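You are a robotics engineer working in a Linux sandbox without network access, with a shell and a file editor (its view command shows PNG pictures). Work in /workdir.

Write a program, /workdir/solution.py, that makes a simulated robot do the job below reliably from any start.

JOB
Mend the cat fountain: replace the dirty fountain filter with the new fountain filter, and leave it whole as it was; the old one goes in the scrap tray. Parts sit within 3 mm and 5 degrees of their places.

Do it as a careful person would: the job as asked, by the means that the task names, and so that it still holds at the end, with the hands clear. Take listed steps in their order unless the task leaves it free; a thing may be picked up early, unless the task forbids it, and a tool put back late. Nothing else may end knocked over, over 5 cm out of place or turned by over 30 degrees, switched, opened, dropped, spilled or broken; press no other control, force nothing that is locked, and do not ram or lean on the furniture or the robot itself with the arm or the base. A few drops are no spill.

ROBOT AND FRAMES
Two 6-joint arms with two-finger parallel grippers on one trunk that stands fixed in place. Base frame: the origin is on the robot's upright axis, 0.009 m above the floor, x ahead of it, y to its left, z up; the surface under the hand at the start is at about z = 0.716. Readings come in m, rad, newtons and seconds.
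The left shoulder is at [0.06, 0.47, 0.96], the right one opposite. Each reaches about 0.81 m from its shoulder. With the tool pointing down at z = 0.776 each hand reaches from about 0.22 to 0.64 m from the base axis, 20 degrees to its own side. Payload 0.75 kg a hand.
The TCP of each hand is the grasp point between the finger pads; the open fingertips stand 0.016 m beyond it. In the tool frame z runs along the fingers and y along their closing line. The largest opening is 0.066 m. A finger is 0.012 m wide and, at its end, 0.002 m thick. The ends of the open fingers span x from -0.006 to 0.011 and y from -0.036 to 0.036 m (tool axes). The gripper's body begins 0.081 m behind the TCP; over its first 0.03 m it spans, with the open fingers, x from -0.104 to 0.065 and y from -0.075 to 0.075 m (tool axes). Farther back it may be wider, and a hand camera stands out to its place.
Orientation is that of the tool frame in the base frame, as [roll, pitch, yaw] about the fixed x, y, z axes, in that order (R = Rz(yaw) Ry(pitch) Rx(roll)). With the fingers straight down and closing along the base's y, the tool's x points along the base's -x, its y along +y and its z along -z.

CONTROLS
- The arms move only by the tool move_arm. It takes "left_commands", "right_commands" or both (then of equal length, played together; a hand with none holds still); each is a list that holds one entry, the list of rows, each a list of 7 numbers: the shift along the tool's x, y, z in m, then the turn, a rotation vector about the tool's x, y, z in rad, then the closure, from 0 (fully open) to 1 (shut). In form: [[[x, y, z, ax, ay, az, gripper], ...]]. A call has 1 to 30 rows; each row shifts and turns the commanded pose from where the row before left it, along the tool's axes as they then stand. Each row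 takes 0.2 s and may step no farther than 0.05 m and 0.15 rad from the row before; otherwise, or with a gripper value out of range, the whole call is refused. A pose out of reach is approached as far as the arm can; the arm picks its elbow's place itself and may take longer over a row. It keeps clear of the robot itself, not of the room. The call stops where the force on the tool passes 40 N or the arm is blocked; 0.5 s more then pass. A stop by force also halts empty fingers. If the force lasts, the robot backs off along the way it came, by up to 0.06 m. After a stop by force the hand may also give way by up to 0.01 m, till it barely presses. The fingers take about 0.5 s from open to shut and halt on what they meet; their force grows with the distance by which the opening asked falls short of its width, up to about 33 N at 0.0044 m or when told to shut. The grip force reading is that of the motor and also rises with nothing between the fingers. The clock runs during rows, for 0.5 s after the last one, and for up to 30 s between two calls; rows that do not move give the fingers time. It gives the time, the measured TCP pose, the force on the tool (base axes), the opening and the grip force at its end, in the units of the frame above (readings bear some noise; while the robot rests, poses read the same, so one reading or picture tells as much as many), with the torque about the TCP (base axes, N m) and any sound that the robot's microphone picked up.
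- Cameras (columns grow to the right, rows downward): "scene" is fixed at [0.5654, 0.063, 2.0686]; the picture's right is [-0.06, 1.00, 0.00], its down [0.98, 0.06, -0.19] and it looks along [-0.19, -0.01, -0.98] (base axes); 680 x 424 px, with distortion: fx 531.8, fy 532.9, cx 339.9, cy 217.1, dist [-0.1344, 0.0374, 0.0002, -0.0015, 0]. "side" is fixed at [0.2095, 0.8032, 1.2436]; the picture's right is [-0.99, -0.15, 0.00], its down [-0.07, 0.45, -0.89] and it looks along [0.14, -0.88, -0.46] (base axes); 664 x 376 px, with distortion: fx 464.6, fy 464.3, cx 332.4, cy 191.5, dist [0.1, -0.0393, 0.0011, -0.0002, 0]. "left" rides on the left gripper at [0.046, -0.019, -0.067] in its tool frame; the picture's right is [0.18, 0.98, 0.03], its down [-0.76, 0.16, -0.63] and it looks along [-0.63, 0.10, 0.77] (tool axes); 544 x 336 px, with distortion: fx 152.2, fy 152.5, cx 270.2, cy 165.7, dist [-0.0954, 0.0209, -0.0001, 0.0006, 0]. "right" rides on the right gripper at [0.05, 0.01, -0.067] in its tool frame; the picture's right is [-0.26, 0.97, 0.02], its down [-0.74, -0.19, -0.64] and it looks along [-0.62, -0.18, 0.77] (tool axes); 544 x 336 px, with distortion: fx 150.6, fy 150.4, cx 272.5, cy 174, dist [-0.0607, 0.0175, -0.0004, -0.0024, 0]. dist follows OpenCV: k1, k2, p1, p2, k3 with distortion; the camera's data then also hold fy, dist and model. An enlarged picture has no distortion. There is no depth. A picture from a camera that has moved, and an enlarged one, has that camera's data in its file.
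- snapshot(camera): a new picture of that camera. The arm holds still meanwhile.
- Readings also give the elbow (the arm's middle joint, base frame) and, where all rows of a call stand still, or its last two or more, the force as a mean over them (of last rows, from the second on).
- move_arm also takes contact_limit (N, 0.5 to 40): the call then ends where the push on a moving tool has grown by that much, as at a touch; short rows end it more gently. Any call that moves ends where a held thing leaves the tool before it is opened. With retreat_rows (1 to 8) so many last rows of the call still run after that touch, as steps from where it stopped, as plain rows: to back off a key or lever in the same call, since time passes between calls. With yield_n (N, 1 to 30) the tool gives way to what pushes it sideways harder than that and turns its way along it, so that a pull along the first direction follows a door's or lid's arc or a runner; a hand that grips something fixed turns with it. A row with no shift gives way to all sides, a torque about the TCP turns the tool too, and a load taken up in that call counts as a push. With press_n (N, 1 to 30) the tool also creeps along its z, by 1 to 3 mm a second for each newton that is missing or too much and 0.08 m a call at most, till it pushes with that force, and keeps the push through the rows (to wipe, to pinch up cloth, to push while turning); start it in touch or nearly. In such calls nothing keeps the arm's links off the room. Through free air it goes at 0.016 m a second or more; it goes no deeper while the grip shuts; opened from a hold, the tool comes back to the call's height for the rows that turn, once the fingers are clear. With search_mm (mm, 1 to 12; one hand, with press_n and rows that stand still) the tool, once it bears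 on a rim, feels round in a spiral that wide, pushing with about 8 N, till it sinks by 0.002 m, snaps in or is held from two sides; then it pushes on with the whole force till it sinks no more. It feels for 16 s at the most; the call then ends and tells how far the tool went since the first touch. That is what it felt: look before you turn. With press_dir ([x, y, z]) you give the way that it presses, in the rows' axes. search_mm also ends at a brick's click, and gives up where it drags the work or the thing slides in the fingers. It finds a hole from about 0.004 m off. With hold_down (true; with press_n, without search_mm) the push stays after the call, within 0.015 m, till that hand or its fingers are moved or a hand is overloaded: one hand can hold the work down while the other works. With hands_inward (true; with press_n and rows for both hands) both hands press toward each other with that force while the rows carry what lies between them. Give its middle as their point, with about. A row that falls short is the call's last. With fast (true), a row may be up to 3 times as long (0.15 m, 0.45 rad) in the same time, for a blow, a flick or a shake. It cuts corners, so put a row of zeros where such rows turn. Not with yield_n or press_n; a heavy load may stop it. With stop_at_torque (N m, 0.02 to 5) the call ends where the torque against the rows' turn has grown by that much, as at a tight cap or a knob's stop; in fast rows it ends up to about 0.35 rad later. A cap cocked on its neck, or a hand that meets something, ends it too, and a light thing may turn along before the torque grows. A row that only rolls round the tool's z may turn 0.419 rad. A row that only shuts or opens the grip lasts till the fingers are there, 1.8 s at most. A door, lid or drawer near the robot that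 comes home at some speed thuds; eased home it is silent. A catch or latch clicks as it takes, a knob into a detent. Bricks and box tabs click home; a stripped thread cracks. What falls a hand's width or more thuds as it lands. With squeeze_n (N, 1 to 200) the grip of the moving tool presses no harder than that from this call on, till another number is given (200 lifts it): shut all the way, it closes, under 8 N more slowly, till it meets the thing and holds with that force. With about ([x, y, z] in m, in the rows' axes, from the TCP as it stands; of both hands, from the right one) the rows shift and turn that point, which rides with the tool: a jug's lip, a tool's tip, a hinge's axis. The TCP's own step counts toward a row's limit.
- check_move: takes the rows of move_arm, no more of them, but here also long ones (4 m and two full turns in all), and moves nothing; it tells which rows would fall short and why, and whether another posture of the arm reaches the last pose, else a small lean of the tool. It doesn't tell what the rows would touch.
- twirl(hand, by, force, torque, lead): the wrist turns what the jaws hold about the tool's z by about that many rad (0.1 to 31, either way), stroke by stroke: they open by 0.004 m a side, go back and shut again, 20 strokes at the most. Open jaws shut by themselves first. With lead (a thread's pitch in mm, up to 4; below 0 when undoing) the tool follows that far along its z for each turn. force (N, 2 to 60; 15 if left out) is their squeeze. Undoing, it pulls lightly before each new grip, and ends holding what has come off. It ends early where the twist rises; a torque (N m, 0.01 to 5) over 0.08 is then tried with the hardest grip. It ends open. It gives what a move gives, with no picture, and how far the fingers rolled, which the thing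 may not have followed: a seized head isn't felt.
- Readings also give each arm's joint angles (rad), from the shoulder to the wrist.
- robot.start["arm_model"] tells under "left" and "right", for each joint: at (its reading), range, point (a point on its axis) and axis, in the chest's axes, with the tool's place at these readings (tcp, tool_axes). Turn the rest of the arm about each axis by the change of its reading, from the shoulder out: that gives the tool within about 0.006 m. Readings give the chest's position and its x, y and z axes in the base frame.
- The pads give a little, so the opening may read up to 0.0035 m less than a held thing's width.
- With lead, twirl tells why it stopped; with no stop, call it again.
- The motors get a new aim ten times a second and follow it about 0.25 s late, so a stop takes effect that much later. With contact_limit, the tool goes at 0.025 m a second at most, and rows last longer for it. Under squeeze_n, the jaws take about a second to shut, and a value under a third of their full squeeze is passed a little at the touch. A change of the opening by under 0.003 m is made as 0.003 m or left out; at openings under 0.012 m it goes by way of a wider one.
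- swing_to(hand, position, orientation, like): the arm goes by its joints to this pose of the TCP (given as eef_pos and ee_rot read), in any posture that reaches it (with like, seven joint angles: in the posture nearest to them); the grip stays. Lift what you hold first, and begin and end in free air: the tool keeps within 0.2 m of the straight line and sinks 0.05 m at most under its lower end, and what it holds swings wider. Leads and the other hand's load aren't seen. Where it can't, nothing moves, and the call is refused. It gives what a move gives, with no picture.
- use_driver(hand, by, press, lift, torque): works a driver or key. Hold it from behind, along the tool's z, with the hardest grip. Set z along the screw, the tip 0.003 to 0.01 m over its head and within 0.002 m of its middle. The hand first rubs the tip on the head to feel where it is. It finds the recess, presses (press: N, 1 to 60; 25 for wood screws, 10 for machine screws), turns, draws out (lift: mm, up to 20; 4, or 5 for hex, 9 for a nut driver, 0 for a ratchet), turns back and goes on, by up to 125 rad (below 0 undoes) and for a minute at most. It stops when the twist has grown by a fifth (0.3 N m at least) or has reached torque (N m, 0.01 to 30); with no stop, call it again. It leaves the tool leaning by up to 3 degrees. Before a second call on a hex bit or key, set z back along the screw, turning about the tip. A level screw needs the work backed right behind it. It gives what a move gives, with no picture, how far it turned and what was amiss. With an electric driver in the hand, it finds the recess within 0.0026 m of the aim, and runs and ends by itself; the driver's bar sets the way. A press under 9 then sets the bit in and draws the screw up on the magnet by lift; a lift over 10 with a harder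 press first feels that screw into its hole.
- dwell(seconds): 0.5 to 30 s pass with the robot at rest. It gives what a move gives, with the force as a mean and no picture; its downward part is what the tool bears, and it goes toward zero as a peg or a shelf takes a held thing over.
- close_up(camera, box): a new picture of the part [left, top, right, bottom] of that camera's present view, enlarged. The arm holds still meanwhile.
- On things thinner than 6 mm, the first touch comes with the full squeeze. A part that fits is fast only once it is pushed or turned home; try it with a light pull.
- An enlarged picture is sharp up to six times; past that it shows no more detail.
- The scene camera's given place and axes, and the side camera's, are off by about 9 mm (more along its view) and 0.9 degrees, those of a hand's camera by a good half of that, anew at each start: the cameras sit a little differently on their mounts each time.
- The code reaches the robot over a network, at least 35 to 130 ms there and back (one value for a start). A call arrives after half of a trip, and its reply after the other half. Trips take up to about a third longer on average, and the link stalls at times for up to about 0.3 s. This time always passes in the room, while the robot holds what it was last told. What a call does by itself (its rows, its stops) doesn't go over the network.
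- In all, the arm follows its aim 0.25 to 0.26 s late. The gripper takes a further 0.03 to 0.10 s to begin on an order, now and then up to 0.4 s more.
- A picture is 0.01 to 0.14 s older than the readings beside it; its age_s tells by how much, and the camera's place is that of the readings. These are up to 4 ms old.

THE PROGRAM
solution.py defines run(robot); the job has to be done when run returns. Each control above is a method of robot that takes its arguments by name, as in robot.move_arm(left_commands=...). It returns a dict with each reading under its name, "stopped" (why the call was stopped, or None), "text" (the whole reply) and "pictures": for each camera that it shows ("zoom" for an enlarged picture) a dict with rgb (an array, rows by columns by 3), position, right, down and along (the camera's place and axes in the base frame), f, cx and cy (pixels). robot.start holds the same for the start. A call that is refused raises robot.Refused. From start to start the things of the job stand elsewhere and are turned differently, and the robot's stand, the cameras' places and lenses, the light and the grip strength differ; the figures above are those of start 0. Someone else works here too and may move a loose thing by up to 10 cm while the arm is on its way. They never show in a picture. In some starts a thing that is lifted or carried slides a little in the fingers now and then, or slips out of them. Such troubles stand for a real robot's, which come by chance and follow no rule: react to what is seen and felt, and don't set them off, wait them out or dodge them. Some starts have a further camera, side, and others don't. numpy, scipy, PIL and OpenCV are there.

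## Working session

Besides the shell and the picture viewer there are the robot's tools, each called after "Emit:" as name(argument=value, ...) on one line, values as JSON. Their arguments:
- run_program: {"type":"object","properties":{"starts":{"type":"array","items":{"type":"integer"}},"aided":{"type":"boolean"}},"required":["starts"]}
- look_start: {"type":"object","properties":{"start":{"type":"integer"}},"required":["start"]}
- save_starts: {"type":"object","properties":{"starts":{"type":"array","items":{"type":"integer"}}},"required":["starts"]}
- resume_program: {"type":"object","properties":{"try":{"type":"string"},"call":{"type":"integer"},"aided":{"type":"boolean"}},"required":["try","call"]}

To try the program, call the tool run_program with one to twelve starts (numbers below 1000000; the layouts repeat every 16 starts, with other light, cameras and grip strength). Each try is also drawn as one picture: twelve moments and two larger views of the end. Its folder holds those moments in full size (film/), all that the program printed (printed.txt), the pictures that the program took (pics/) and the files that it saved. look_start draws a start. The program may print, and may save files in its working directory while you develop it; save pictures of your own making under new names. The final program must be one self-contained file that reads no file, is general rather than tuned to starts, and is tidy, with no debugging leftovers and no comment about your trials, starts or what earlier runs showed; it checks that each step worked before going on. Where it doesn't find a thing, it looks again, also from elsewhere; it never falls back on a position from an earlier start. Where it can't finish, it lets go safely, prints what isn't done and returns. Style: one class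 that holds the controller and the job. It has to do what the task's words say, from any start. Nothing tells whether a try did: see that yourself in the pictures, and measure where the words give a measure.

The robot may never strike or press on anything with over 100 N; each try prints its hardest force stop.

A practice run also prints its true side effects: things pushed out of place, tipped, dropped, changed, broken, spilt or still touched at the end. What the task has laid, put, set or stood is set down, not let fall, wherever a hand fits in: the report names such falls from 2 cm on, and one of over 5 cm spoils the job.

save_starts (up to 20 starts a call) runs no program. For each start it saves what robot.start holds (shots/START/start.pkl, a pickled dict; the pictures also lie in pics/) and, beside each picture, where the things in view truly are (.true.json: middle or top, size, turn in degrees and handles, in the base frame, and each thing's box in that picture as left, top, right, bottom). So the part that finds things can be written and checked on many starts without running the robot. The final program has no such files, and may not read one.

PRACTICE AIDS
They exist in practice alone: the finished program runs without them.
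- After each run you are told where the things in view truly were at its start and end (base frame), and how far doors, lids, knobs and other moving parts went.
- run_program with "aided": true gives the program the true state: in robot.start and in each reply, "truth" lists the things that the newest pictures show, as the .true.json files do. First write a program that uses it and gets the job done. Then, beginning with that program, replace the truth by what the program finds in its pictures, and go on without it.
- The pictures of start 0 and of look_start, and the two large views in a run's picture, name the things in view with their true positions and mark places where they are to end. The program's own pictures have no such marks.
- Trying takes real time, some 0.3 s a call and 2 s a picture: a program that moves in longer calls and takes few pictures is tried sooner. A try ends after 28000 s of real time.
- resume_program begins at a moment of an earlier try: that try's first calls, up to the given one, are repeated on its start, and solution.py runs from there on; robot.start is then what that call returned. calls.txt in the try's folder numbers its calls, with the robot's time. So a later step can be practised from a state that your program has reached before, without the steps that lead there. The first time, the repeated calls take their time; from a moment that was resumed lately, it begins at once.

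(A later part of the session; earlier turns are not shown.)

Emit:
run_program(starts=[1008,1009,1010,1011,1012,1013,1014,1015,1016,1017,1018,1019])

```text
start 1008: the program ran to its end; ended at 484 s after 400 calls; force stops 0; side effects: none; picture: runs/039_start1008/film.png
truly, at the start (base frame, m): cat fountain basin middle [0.458, 0.033, 0.786], turned -103.0 degrees; new fountain filter middle [0.4, 0.239, 0.746], turned 140.0 degrees; fountain cover middle [0.458, 0.033, 0.815], turned -103.0 degrees; flower spout middle [0.458, 0.033, 0.844], turned -103.0 degrees; scrap top [0.525, -0.137, 0.737], turned -85.0 degrees; scrap tray middle [0.525, -0.137, 0.748], turned -85.0 degrees; leaflet middle [0.695, 0.032, 0.829], turned -95.0 degrees
truly, at the end (base frame, m): cat fountain basin middle [0.46, 0.034, 0.786], turned -104.0 degrees; new fountain filter middle [0.461, 0.033, 0.786], turned 107.0 degrees; fountain cover middle [0.461, 0.033, 0.815], turned -107.0 degrees; flower spout middle [0.46, 0.034, 0.844], turned -103.0 degrees; dirty fountain filter middle [0.523, -0.137, 0.75], turned -117.0 degrees; scrap top [0.525, -0.137, 0.737], turned -85.0 degrees
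The fountain is mended.

start 1009: the program ran to its end; ended at 424 s after 401 calls; force stops 0; side effects: none; picture: runs/039_start1009/film.png
truly, at the start (base frame, m): cat fountain basin middle [0.435, -0.15, 0.771], turned -90.0 degrees; new fountain filter middle [0.464, 0.003, 0.731], turned 97.0 degrees; fountain cover middle [0.435, -0.15, 0.8], turned -90.0 degrees; flower spout middle [0.435, -0.15, 0.829], turned -90.0 degrees; scrap top [0.356, -0.328, 0.721], turned -95.0 degrees; scrap tray middle [0.356, -0.328, 0.732], turned -95.0 degrees; leaflet middle [0.646, -0.291, 0.813], turned -87.0 degrees; nose cone middle [0.534, 0.346, 0.727], turned -94.0 degrees
truly, at the end (base frame, m): cat fountain basin middle [0.437, -0.148, 0.771], turned -90.0 degrees; new fountain filter middle [0.438, -0.149, 0.771], turned 69.0 degrees; fountain cover middle [0.437, -0.147, 0.8], turned -89.0 degrees; flower spout middle [0.437, -0.148, 0.829], turned -92.0 degrees; dirty fountain filter middle [0.36, -0.323, 0.735], turned -99.0 degrees; scrap top [0.357, -0.327, 0.721], turned -95.0 degrees; scrap tray middle [0.357, -0.327, 0.732], turned -95.0 degrees
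The fountain is mended.

start 1010: the program ran to its end; ended at 475 s after 383 calls; force stops 0; side effects: none; picture: runs/039_start1010/film.png
truly, at the start (base frame, m): cat fountain basin middle [0.389, 0.027, 0.777], turned -72.0 degrees; new fountain filter middle [0.312, 0.219, 0.737], turned 85.0 degrees; fountain cover middle [0.389, 0.027, 0.806], turned -72.0 degrees; flower spout middle [0.389, 0.027, 0.835], turned -72.0 degrees; scrap top [0.465, -0.217, 0.727], turned -102.0 degrees; scrap tray middle [0.465, -0.217, 0.738], turned -102.0 degrees; leaflet middle [0.599, 0.042, 0.819], turned -77.0 degrees
truly, at the end (base frame, m): cat fountain basin middle [0.389, 0.025, 0.777], turned -72.0 degrees; new fountain filter middle [0.389, 0.024, 0.777], turned 72.0 degrees; fountain cover middle [0.389, 0.024, 0.806], turned -53.0 degrees; flower spout middle [0.389, 0.025, 0.835], turned -72.0 degrees; dirty fountain filter middle [0.469, -0.214, 0.741], turned -111.0 degrees; scrap top [0.465, -0.217, 0.727], turned -102.0 degrees; nose cone middle [0.542, 0.526, 0.733], turned -85.0 degrees
The fountain is mended.

start 1011: the program ran to its end; ended at 543 s after 457 calls; force stops 0; side effects: none; picture: runs/039_start1011/film.png
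truly, at the start (base frame, m): cat fountain basin middle [0.467, -0.057, 0.785], turned -115.0 degrees; new fountain filter middle [0.383, 0.134, 0.745], turned 67.0 degrees; fountain cover middle [0.467, -0.057, 0.814], turned -115.0 degrees; flower spout middle [0.467, -0.057, 0.843], turned -115.0 degrees; scrap top [0.431, -0.239, 0.735], turned -107.0 degrees; scrap tray middle [0.431, -0.239, 0.746], turned -107.0 degrees; leaflet middle [0.678, -0.084, 0.827], turned -103.0 degrees
truly, at the end (base frame, m): cat fountain basin middle [0.469, -0.057, 0.785], turned -114.0 degrees; new fountain filter middle [0.469, -0.056, 0.785], turned 18.0 degrees; fountain cover middle [0.47, -0.057, 0.814], turned -116.0 degrees; flower spout middle [0.469, -0.057, 0.843], turned -114.0 degrees; dirty fountain filter middle [0.431, -0.236, 0.749], turned -137.0 degrees; scrap top [0.431, -0.239, 0.735], turned -107.0 degrees
Mishap: the dirty filter slipped out of the fingers.
Mishap: the new filter slipped out of the fingers.
The fountain is mended.

start 1012: the program ran to its end; ended at 455 s after 400 calls; force stops 0; side effects: none; picture: runs/039_start1012/film.png
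truly, at the start (base frame, m): cat fountain basin middle [0.424, -0.008, 0.769], turned -78.0 degrees; new fountain filter middle [0.289, 0.197, 0.729], turned 36.0 degrees; fountain cover middle [0.424, -0.008, 0.797], turned -78.0 degrees; flower spout middle [0.424, -0.008, 0.827], turned -78.0 degrees; scrap top [0.508, -0.181, 0.719], turned -87.0 degrees; leaflet middle [0.629, 0.187, 0.811], turned -91.0 degrees; scrap tray middle [0.508, -0.181, 0.73], turned -87.0 degrees
truly, at the end (base frame, m): cat fountain basin middle [0.424, -0.007, 0.769], turned -79.0 degrees; new fountain filter middle [0.423, -0.007, 0.769], turned 76.0 degrees; fountain cover middle [0.424, -0.007, 0.797], turned -82.0 degrees; flower spout middle [0.424, -0.007, 0.827], turned -78.0 degrees; dirty fountain filter middle [0.505, -0.18, 0.733], turned -95.0 degrees; scrap top [0.508, -0.181, 0.719], turned -87.0 degrees; nose cone middle [0.425, 0.52, 0.725], turned -106.0 degrees; three-vaned rotor middle [0.45, 0.655, 0.731], turned -64.0 degrees
The fountain is mended.

start 1013: the program ran to its end; ended at 508 s after 419 calls; force stops 0; side effects: none; picture: runs/039_start1013/film.png
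truly, at the start (base frame, m): cat fountain basin middle [0.355, -0.015, 0.781], turned -110.0 degrees; new fountain filter middle [0.372, 0.199, 0.741], turned 22.0 degrees; fountain cover middle [0.355, -0.015, 0.809], turned -110.0 degrees; flower spout middle [0.355, -0.015, 0.839], turned -110.0 degrees; scrap top [0.408, -0.198, 0.731], turned -107.0 degrees; leaflet middle [0.596, 0.078, 0.823], turned -89.0 degrees; nose cone middle [0.496, 0.442, 0.737], turned -120.0 degrees; scrap tray middle [0.408, -0.198, 0.742], turned -107.0 degrees
truly, at the end (base frame, m): cat fountain basin middle [0.356, -0.011, 0.781], turned -110.0 degrees; new fountain filter middle [0.355, -0.011, 0.781], turned 5.0 degrees; fountain cover middle [0.357, -0.012, 0.809], turned -131.0 degrees; flower spout middle [0.356, -0.011, 0.839], turned -110.0 degrees; dirty fountain filter middle [0.413, -0.193, 0.745], turned -101.0 degrees; scrap top [0.409, -0.197, 0.731], turned -107.0 degrees; nose cone middle [0.496, 0.442, 0.737], turned -120.0 degrees; three-vaned rotor middle [0.563, 0.563, 0.743], turned -124.0 degrees
The fountain is mended.

start 1014: the program ran to its end; ended at 482 s after 392 calls; force stops 0; side effects: none; picture: runs/039_start1014/film.png
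truly, at the start (base frame, m): cat fountain basin middle [0.377, 0.204, 0.773], turned -73.0 degrees; new fountain filter middle [0.362, 0.378, 0.733], turned -143.0 degrees; fountain cover middle [0.377, 0.204, 0.802], turned -73.0 degrees; flower spout middle [0.377, 0.204, 0.831], turned -73.0 degrees; scrap top [0.447, 0.008, 0.723], turned -88.0 degrees; scrap tray middle [0.447, 0.008, 0.734], turned -88.0 degrees; leaflet middle [0.632, 0.331, 0.815], turned -51.0 degrees; nose cone middle [0.343, 0.676, 0.729], turned -29.0 degrees
truly, at the end (base frame, m): cat fountain basin middle [0.38, 0.203, 0.773], turned -73.0 degrees; new fountain filter middle [0.379, 0.203, 0.773], turned -175.0 degrees; fountain cover middle [0.381, 0.203, 0.802], turned -72.0 degrees; flower spout middle [0.38, 0.203, 0.831], turned -74.0 degrees; dirty fountain filter middle [0.447, 0.006, 0.737], turned -104.0 degrees; scrap top [0.447, 0.008, 0.723], turned -88.0 degrees; nose cone middle [0.343, 0.676, 0.729], turned -29.0 degrees
Mishap: the new filter is not seen as it should be.
The fountain is mended.

start 1015: the program ran to its end; ended at 414 s after 339 calls; force stops 0; side effects: none; picture: runs/039_start1015/film.png
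truly, at the start (base frame, m): cat fountain basin middle [0.365, -0.112, 0.776], turned -85.0 degrees; new fountain filter middle [0.429, 0.06, 0.736], turned -154.0 degrees; fountain cover middle [0.365, -0.112, 0.805], turned -85.0 degrees; flower spout middle [0.365, -0.112, 0.835], turned -85.0 degrees; scrap top [0.365, -0.321, 0.727], turned -111.0 degrees; scrap tray middle [0.365, -0.321, 0.738], turned -111.0 degrees; nose cone middle [0.578, 0.285, 0.732], turned -155.0 degrees; leaflet middle [0.676, -0.084, 0.819], turned -81.0 degrees
truly, at the end (base frame, m): cat fountain basin middle [0.365, -0.111, 0.776], turned -85.0 degrees; new fountain filter middle [0.364, -0.112, 0.776], turned -139.0 degrees; fountain cover middle [0.365, -0.112, 0.805], turned -86.0 degrees; flower spout middle [0.365, -0.111, 0.835], turned -85.0 degrees; dirty fountain filter middle [0.363, -0.32, 0.74], turned -108.0 degrees; scrap top [0.365, -0.321, 0.727], turned -111.0 degrees; scrap tray middle [0.365, -0.321, 0.738], turned -111.0 degrees
The fountain is mended.

start 1016: the program ran to its end; ended at 445 s after 382 calls; force stops 0; side effects: none; picture: runs/039_start1016/film.png
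truly, at the start (base frame, m): cat fountain basin middle [0.409, -0.025, 0.776], turned -52.0 degrees; new fountain filter middle [0.314, 0.212, 0.736], turned -32.0 degrees; fountain cover middle [0.409, -0.025, 0.805], turned -52.0 degrees; flower spout middle [0.409, -0.025, 0.835], turned -52.0 degrees; scrap top [0.491, -0.197, 0.727], turned -70.0 degrees; scrap tray middle [0.491, -0.197, 0.738], turned -70.0 degrees
truly, at the end (base frame, m): cat fountain basin middle [0.407, -0.022, 0.776], turned -52.0 degrees; new fountain filter middle [0.408, -0.022, 0.776], turned -14.0 degrees; fountain cover middle [0.407, -0.022, 0.805], turned -56.0 degrees; flower spout middle [0.407, -0.022, 0.835], turned -52.0 degrees; dirty fountain filter middle [0.491, -0.193, 0.74], turned -71.0 degrees; scrap top [0.491, -0.197, 0.727], turned -70.0 degrees; three-vaned rotor middle [0.495, 0.597, 0.739], turned -140.0 degrees; nose cone middle [0.491, 0.439, 0.732], turned -50.0 degrees
Mishap: the cover slipped out of the fingers.
The fountain is mended.

start 1017: the program ran to its end; ended at 465 s after 396 calls; force stops 0; side effects: none; picture: runs/039_start1017/film.png
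truly, at the start (base frame, m): cat fountain basin middle [0.399, -0.049, 0.771], turned -104.0 degrees; new fountain filter middle [0.442, 0.219, 0.731], turned 140.0 degrees; fountain cover middle [0.399, -0.049, 0.8], turned -104.0 degrees; flower spout middle [0.399, -0.049, 0.829], turned -104.0 degrees; scrap top [0.5, -0.266, 0.721], turned -110.0 degrees; scrap tray middle [0.5, -0.266, 0.732], turned -110.0 degrees
truly, at the end (base frame, m): cat fountain basin middle [0.399, -0.051, 0.771], turned -104.0 degrees; new fountain filter middle [0.4, -0.051, 0.771], turned 86.0 degrees; fountain cover middle [0.399, -0.052, 0.8], turned -103.0 degrees; flower spout middle [0.399, -0.051, 0.829], turned -104.0 degrees; dirty fountain filter middle [0.5, -0.266, 0.735], turned -136.0 degrees; scrap top [0.5, -0.266, 0.721], turned -110.0 degrees
The fountain is mended.

start 1018: the program ran to its end; ended at 434 s after 348 calls; force stops 0; side effects: none; picture: runs/039_start1018/film.png
truly, at the start (base frame, m): cat fountain basin middle [0.32, -0.062, 0.778], turned -96.0 degrees; new fountain filter middle [0.428, 0.162, 0.738], turned 104.0 degrees; fountain cover middle [0.32, -0.062, 0.807], turned -96.0 degrees; flower spout middle [0.32, -0.062, 0.836], turned -96.0 degrees; scrap top [0.462, -0.254, 0.728], turned -85.0 degrees; scrap tray middle [0.462, -0.254, 0.739], turned -85.0 degrees; leaflet middle [0.657, 0.006, 0.82], turned -111.0 degrees
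truly, at the end (base frame, m): cat fountain basin middle [0.321, -0.065, 0.778], turned -96.0 degrees; new fountain filter middle [0.321, -0.065, 0.778], turned 86.0 degrees; fountain cover middle [0.321, -0.066, 0.807], turned -96.0 degrees; flower spout middle [0.321, -0.065, 0.836], turned -96.0 degrees; dirty fountain filter middle [0.466, -0.252, 0.742], turned -134.0 degrees; scrap top [0.462, -0.254, 0.728], turned -85.0 degrees; three-vaned rotor middle [0.47, 0.603, 0.74], turned -48.0 degrees; nose cone middle [0.474, 0.417, 0.734], turned -61.0 degrees
Mishap: the new filter is not seen as it should be.
The fountain is mended.

start 1019: the program ran to its end; ended at 446 s after 390 calls; force stops 0; side effects: none; picture: runs/039_start1019/film.png
truly, at the start (base frame, m): cat fountain basin middle [0.424, -0.032, 0.779], turned -84.0 degrees; new fountain filter middle [0.379, 0.166, 0.739], turned -17.0 degrees; fountain cover middle [0.424, -0.032, 0.808], turned -84.0 degrees; flower spout middle [0.424, -0.032, 0.837], turned -84.0 degrees; scrap top [0.513, -0.237, 0.73], turned -97.0 degrees; scrap tray middle [0.513, -0.237, 0.741], turned -97.0 degrees; leaflet middle [0.723, 0.089, 0.822], turned -55.0 degrees; nose cone middle [0.511, 0.415, 0.735], turned -90.0 degrees
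truly, at the end (base frame, m): cat fountain basin middle [0.422, -0.03, 0.779], turned -83.0 degrees; new fountain filter middle [0.422, -0.03, 0.779], turned 3.0 degrees; fountain cover middle [0.422, -0.03, 0.808], turned -82.0 degrees; flower spout middle [0.422, -0.03, 0.837], turned -84.0 degrees; dirty fountain filter middle [0.514, -0.236, 0.743], turned -108.0 degrees; scrap top [0.513, -0.237, 0.73], turned -97.0 degrees; three-vaned rotor middle [0.505, 0.643, 0.742], turned -138.0 degrees; nose cone middle [0.511, 0.415, 0.735], turned -90.0 degrees
The fountain is mended.
```

```bash
cd /workdir && wc -l solution.py && ls runs | tail -15 && grep -n "DEV\|open(\|truth" solution.py | head; python -c "import ast;ast.parse(open('solution.py').read());print('ok')"; ls runs/039_start1011
```

```text
1399 solution.py
038_start202
038_start208
038_start210
039_start1008
039_start1009
039_start1010
039_start1011
039_start1012
039_start1013
039_start1014
039_start1015
039_start1016
039_start1017
039_start1018
039_start1019
ok
calls.txt
film
film.png
pics
printed.txt
solution.py
```

Emit:
run_program(starts=[1020,1021,1022,1023,1024,1025,1026,1027,1028,1029,1030,1031])

```text
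start 1020: the program ran to its end; ended at 395 s after 317 calls; force stops 0; side effects: none; picture: runs/040_start1020/film.png
truly, at the start (base frame, m): cat fountain basin middle [0.327, 0.027, 0.783], turned -32.0 degrees; new fountain filter middle [0.471, 0.17, 0.743], turned -75.0 degrees; fountain cover middle [0.327, 0.027, 0.812], turned -32.0 degrees; flower spout middle [0.327, 0.027, 0.841], turned -32.0 degrees; scrap top [0.574, 0.0, 0.734], turned -37.0 degrees; leaflet middle [0.654, 0.248, 0.826], turned -35.0 degrees; scrap tray middle [0.574, 0.0, 0.745], turned -37.0 degrees
truly, at the end (base frame, m): cat fountain basin middle [0.327, 0.027, 0.783], turned -33.0 degrees; new fountain filter middle [0.328, 0.026, 0.783], turned -110.0 degrees; fountain cover middle [0.327, 0.026, 0.812], turned -32.0 degrees; flower spout middle [0.327, 0.027, 0.841], turned -32.0 degrees; dirty fountain filter middle [0.57, -0.002, 0.747], turned -81.0 degrees; scrap top [0.574, 0.0, 0.734], turned -37.0 degrees; brass thumb nut middle [0.26, 0.75, 0.738], turned 9.0 degrees
The fountain is mended.

start 1021: the program ran to its end; ended at 392 s after 334 calls; force stops 0; side effects: none; picture: runs/040_start1021/film.png
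truly, at the start (base frame, m): cat fountain basin middle [0.359, -0.004, 0.77], turned -86.0 degrees; new fountain filter middle [0.522, 0.189, 0.73], turned 91.0 degrees; fountain cover middle [0.359, -0.004, 0.799], turned -86.0 degrees; flower spout middle [0.359, -0.004, 0.828], turned -86.0 degrees; scrap top [0.424, -0.228, 0.721], turned -112.0 degrees; scrap tray middle [0.424, -0.228, 0.732], turned -112.0 degrees; leaflet middle [0.624, -0.154, 0.813], turned -108.0 degrees
truly, at the end (base frame, m): cat fountain basin middle [0.359, -0.004, 0.77], turned -86.0 degrees; new fountain filter middle [0.36, -0.004, 0.77], turned 62.0 degrees; fountain cover middle [0.36, -0.004, 0.799], turned -86.0 degrees; flower spout middle [0.359, -0.004, 0.828], turned -86.0 degrees; dirty fountain filter middle [0.42, -0.227, 0.734], turned -110.0 degrees; scrap top [0.424, -0.228, 0.721], turned -112.0 degrees
The fountain is mended.

start 1022: the program ran to its end; ended at 416 s after 399 calls; force stops 0; side effects: none; picture: runs/040_start1022/film.png
truly, at the start (base frame, m): cat fountain basin middle [0.468, -0.108, 0.779], turned -78.0 degrees; new fountain filter middle [0.364, 0.129, 0.739], turned 24.0 degrees; fountain cover middle [0.468, -0.108, 0.808], turned -78.0 degrees; flower spout middle [0.468, -0.108, 0.837], turned -78.0 degrees; scrap top [0.387, -0.267, 0.73], turned -95.0 degrees; scrap tray middle [0.387, -0.267, 0.741], turned -95.0 degrees
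truly, at the end (base frame, m): cat fountain basin middle [0.469, -0.108, 0.779], turned -77.0 degrees; new fountain filter middle [0.47, -0.107, 0.779], turned 35.0 degrees; fountain cover middle [0.47, -0.108, 0.808], turned -76.0 degrees; flower spout middle [0.469, -0.108, 0.837], turned -78.0 degrees; dirty fountain filter middle [0.386, -0.267, 0.743], turned -88.0 degrees; scrap top [0.387, -0.267, 0.73], turned -95.0 degrees; scrap tray middle [0.387, -0.267, 0.741], turned -95.0 degrees
The fountain is mended.

start 1023: the program ran to its end; ended at 570 s after 494 calls; force stops 0; side effects: none; picture: runs/040_start1023/film.png
truly, at the start (base frame, m): cat fountain basin middle [0.404, 0.126, 0.784], turned -91.0 degrees; new fountain filter middle [0.389, 0.338, 0.744], turned 47.0 degrees; fountain cover middle [0.404, 0.126, 0.813], turned -91.0 degrees; flower spout middle [0.404, 0.126, 0.842], turned -91.0 degrees; scrap top [0.504, -0.116, 0.735], turned -64.0 degrees; scrap tray middle [0.504, -0.116, 0.746], turned -64.0 degrees; leaflet middle [0.71, 0.151, 0.827], turned -76.0 degrees
truly, at the end (base frame, m): cat fountain basin middle [0.403, 0.127, 0.784], turned -91.0 degrees; new fountain filter middle [0.404, 0.127, 0.784], turned 24.0 degrees; fountain cover middle [0.403, 0.126, 0.813], turned -93.0 degrees; flower spout middle [0.403, 0.127, 0.842], turned -91.0 degrees; dirty fountain filter middle [0.498, -0.115, 0.748], turned -145.0 degrees; scrap top [0.504, -0.116, 0.735], turned -64.0 degrees; nose cone middle [0.537, 0.555, 0.74], turned -74.0 degrees; three-vaned rotor middle [0.49, 0.72, 0.747], turned -25.0 degrees
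Mishap: the cover slipped out of the fingers.
Mishap: the cover slipped out of the fingers.
Mishap: the cover slipped out of the fingers.
The fountain is mended.

start 1024: the program ran to its end; ended at 465 s after 388 calls; force stops 0; side effects: none; picture: runs/040_start1024/film.png
truly, at the start (base frame, m): cat fountain basin middle [0.408, 0.036, 0.775], turned -103.0 degrees; new fountain filter middle [0.35, 0.242, 0.735], turned 140.0 degrees; fountain cover middle [0.408, 0.036, 0.804], turned -103.0 degrees; flower spout middle [0.408, 0.036, 0.833], turned -103.0 degrees; scrap top [0.475, -0.134, 0.725], turned -85.0 degrees; scrap tray middle [0.475, -0.134, 0.736], turned -85.0 degrees; leaflet middle [0.645, 0.035, 0.817], turned -95.0 degrees; nose cone middle [0.58, 0.529, 0.731], turned -82.0 degrees
truly, at the end (base frame, m): cat fountain basin middle [0.408, 0.036, 0.775], turned -103.0 degrees; new fountain filter middle [0.408, 0.035, 0.775], turned 128.0 degrees; fountain cover middle [0.408, 0.035, 0.804], turned -102.0 degrees; flower spout middle [0.408, 0.036, 0.833], turned -103.0 degrees; dirty fountain filter middle [0.475, -0.147, 0.739], turned -158.0 degrees; scrap top [0.475, -0.134, 0.725], turned -85.0 degrees
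The fountain is mended.

start 1025: the program ran to its end; ended at 384 s after 333 calls; force stops 0; side effects: none; picture: runs/040_start1025/film.png
truly, at the start (base frame, m): cat fountain basin middle [0.435, -0.15, 0.787], turned -90.0 degrees; new fountain filter middle [0.464, 0.003, 0.747], turned 97.0 degrees; fountain cover middle [0.435, -0.15, 0.816], turned -90.0 degrees; flower spout middle [0.435, -0.15, 0.846], turned -90.0 degrees; scrap top [0.356, -0.328, 0.738], turned -95.0 degrees; scrap tray middle [0.356, -0.328, 0.749], turned -95.0 degrees; leaflet middle [0.646, -0.291, 0.83], turned -87.0 degrees
truly, at the end (base frame, m): cat fountain basin middle [0.436, -0.149, 0.787], turned -89.0 degrees; new fountain filter middle [0.437, -0.149, 0.787], turned 77.0 degrees; fountain cover middle [0.436, -0.148, 0.816], turned -89.0 degrees; flower spout middle [0.436, -0.149, 0.846], turned -89.0 degrees; dirty fountain filter middle [0.354, -0.326, 0.751], turned -103.0 degrees; scrap top [0.356, -0.328, 0.738], turned -95.0 degrees; scrap tray middle [0.356, -0.328, 0.749], turned -95.0 degrees
The fountain is mended.

start 1026: the program ran to its end; ended at 552 s after 449 calls; force stops 0; side effects: none; picture: runs/040_start1026/film.png
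truly, at the start (base frame, m): cat fountain basin middle [0.389, 0.027, 0.775], turned -72.0 degrees; new fountain filter middle [0.312, 0.219, 0.735], turned 85.0 degrees; fountain cover middle [0.389, 0.027, 0.804], turned -72.0 degrees; flower spout middle [0.389, 0.027, 0.833], turned -72.0 degrees; scrap top [0.465, -0.217, 0.726], turned -102.0 degrees; leaflet middle [0.599, 0.043, 0.818], turned -77.0 degrees; scrap tray middle [0.465, -0.217, 0.737], turned -102.0 degrees
truly, at the end (base frame, m): cat fountain basin middle [0.389, 0.028, 0.775], turned -72.0 degrees; new fountain filter middle [0.388, 0.027, 0.775], turned 76.0 degrees; fountain cover middle [0.389, 0.027, 0.804], turned -49.0 degrees; flower spout middle [0.389, 0.028, 0.833], turned -73.0 degrees; dirty fountain filter middle [0.465, -0.214, 0.739], turned -118.0 degrees; scrap top [0.466, -0.217, 0.726], turned -102.0 degrees; nose cone middle [0.542, 0.526, 0.731], turned -85.0 degrees
Mishap: the cover slipped out of the fingers.
Mishap: the cover slipped out of the fingers.
The fountain is mended.

start 1027: the program ran to its end; ended at 480 s after 436 calls; force stops 0; side effects: none; picture: runs/040_start1027/film.png
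truly, at the start (base frame, m): cat fountain basin middle [0.425, -0.001, 0.776], turned -115.0 degrees; new fountain filter middle [0.34, 0.19, 0.736], turned 67.0 degrees; fountain cover middle [0.425, -0.001, 0.805], turned -115.0 degrees; flower spout middle [0.425, -0.001, 0.834], turned -115.0 degrees; scrap top [0.389, -0.182, 0.726], turned -107.0 degrees; scrap tray middle [0.389, -0.182, 0.737], turned -107.0 degrees; leaflet middle [0.635, -0.027, 0.818], turned -103.0 degrees
truly, at the end (base frame, m): cat fountain basin middle [0.427, -0.001, 0.776], turned -116.0 degrees; new fountain filter middle [0.428, -0.001, 0.776], turned 72.0 degrees; fountain cover middle [0.427, -0.001, 0.805], turned -133.0 degrees; flower spout middle [0.427, -0.001, 0.834], turned -115.0 degrees; dirty fountain filter middle [0.384, -0.185, 0.74], turned -108.0 degrees; scrap top [0.388, -0.182, 0.726], turned -107.0 degrees
Mishap: the cover slipped out of the fingers.
Mishap: the cover slipped out of the fingers.
The fountain is mended.

start 1028: the program ran to its end; ended at 426 s after 364 calls; force stops 0; side effects: none; picture: runs/040_start1028/film.png
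truly, at the start (base frame, m): cat fountain basin middle [0.424, -0.008, 0.77], turned -78.0 degrees; new fountain filter middle [0.289, 0.197, 0.73], turned 36.0 degrees; fountain cover middle [0.424, -0.008, 0.799], turned -78.0 degrees; flower spout middle [0.424, -0.008, 0.828], turned -78.0 degrees; scrap top [0.508, -0.181, 0.72], turned -87.0 degrees; leaflet middle [0.629, 0.187, 0.812], turned -91.0 degrees; scrap tray middle [0.508, -0.181, 0.731], turned -87.0 degrees
truly, at the end (base frame, m): cat fountain basin middle [0.426, -0.008, 0.77], turned -79.0 degrees; new fountain filter middle [0.426, -0.008, 0.77], turned 62.0 degrees; fountain cover middle [0.426, -0.009, 0.799], turned -81.0 degrees; flower spout middle [0.426, -0.008, 0.828], turned -78.0 degrees; dirty fountain filter middle [0.504, -0.185, 0.734], turned -94.0 degrees; scrap top [0.508, -0.184, 0.72], turned -87.0 degrees; nose cone middle [0.425, 0.52, 0.726], turned -106.0 degrees; three-vaned rotor middle [0.45, 0.655, 0.733], turned -64.0 degrees
The fountain is mended.

start 1029: the program ran to its end; ended at 448 s after 365 calls; force stops 0; side effects: none; picture: runs/040_start1029/film.png
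truly, at the start (base frame, m): cat fountain basin middle [0.355, -0.015, 0.781], turned -110.0 degrees; new fountain filter middle [0.372, 0.199, 0.741], turned 22.0 degrees; fountain cover middle [0.355, -0.015, 0.81], turned -110.0 degrees; flower spout middle [0.355, -0.015, 0.839], turned -110.0 degrees; scrap top [0.408, -0.198, 0.731], turned -107.0 degrees; scrap tray middle [0.408, -0.198, 0.742], turned -107.0 degrees; leaflet middle [0.596, 0.078, 0.823], turned -89.0 degrees
truly, at the end (base frame, m): cat fountain basin middle [0.356, -0.016, 0.781], turned -110.0 degrees; new fountain filter middle [0.356, -0.017, 0.781], turned 4.0 degrees; fountain cover middle [0.356, -0.016, 0.81], turned -113.0 degrees; flower spout middle [0.356, -0.016, 0.839], turned -110.0 degrees; dirty fountain filter middle [0.406, -0.197, 0.745], turned -79.0 degrees; scrap top [0.408, -0.198, 0.731], turned -107.0 degrees; nose cone middle [0.496, 0.442, 0.737], turned -120.0 degrees; three-vaned rotor middle [0.563, 0.563, 0.744], turned -124.0 degrees
Mishap: the flower spout is not seen as it should be.
The fountain is mended.

start 1030: the program ran to its end; ended at 478 s after 390 calls; force stops 0; side effects: none; picture: runs/040_start1030/film.png
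truly, at the start (base frame, m): cat fountain basin middle [0.377, 0.204, 0.786], turned -73.0 degrees; new fountain filter middle [0.362, 0.378, 0.746], turned -143.0 degrees; fountain cover middle [0.377, 0.204, 0.814], turned -73.0 degrees; flower spout middle [0.377, 0.204, 0.844], turned -73.0 degrees; scrap top [0.447, 0.008, 0.736], turned -88.0 degrees; scrap tray middle [0.447, 0.008, 0.747], turned -88.0 degrees; leaflet middle [0.632, 0.331, 0.828], turned -51.0 degrees; nose cone middle [0.343, 0.676, 0.742], turned -29.0 degrees
truly, at the end (base frame, m): cat fountain basin middle [0.378, 0.205, 0.786], turned -74.0 degrees; new fountain filter middle [0.378, 0.204, 0.786], turned 179.0 degrees; fountain cover middle [0.378, 0.204, 0.814], turned -75.0 degrees; flower spout middle [0.378, 0.205, 0.844], turned -73.0 degrees; dirty fountain filter middle [0.447, 0.007, 0.75], turned -103.0 degrees; scrap top [0.447, 0.008, 0.736], turned -88.0 degrees; nose cone middle [0.343, 0.676, 0.742], turned -29.0 degrees
Mishap: the new filter is not seen as it should be.
The fountain is mended.

start 1031: the program ran to its end; ended at 485 s after 378 calls; force stops 0; side effects: none; picture: runs/040_start1031/film.png
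truly, at the start (base frame, m): cat fountain basin middle [0.365, -0.112, 0.778], turned -85.0 degrees; new fountain filter middle [0.429, 0.06, 0.738], turned -154.0 degrees; fountain cover middle [0.365, -0.112, 0.806], turned -85.0 degrees; flower spout middle [0.365, -0.112, 0.836], turned -85.0 degrees; scrap top [0.365, -0.321, 0.728], turned -111.0 degrees; scrap tray middle [0.365, -0.321, 0.739], turned -111.0 degrees; leaflet middle [0.676, -0.084, 0.82], turned -81.0 degrees; nose cone middle [0.578, 0.285, 0.734], turned -155.0 degrees
truly, at the end (base frame, m): cat fountain basin middle [0.365, -0.113, 0.778], turned -85.0 degrees; new fountain filter middle [0.365, -0.113, 0.778], turned 171.0 degrees; fountain cover middle [0.366, -0.114, 0.806], turned -87.0 degrees; flower spout middle [0.365, -0.113, 0.836], turned -86.0 degrees; dirty fountain filter middle [0.373, -0.316, 0.742], turned -107.0 degrees; scrap top [0.365, -0.321, 0.728], turned -111.0 degrees; scrap tray middle [0.365, -0.321, 0.739], turned -111.0 degrees
Mishap: the new filter is not seen as it should be.
The fountain is mended.
```

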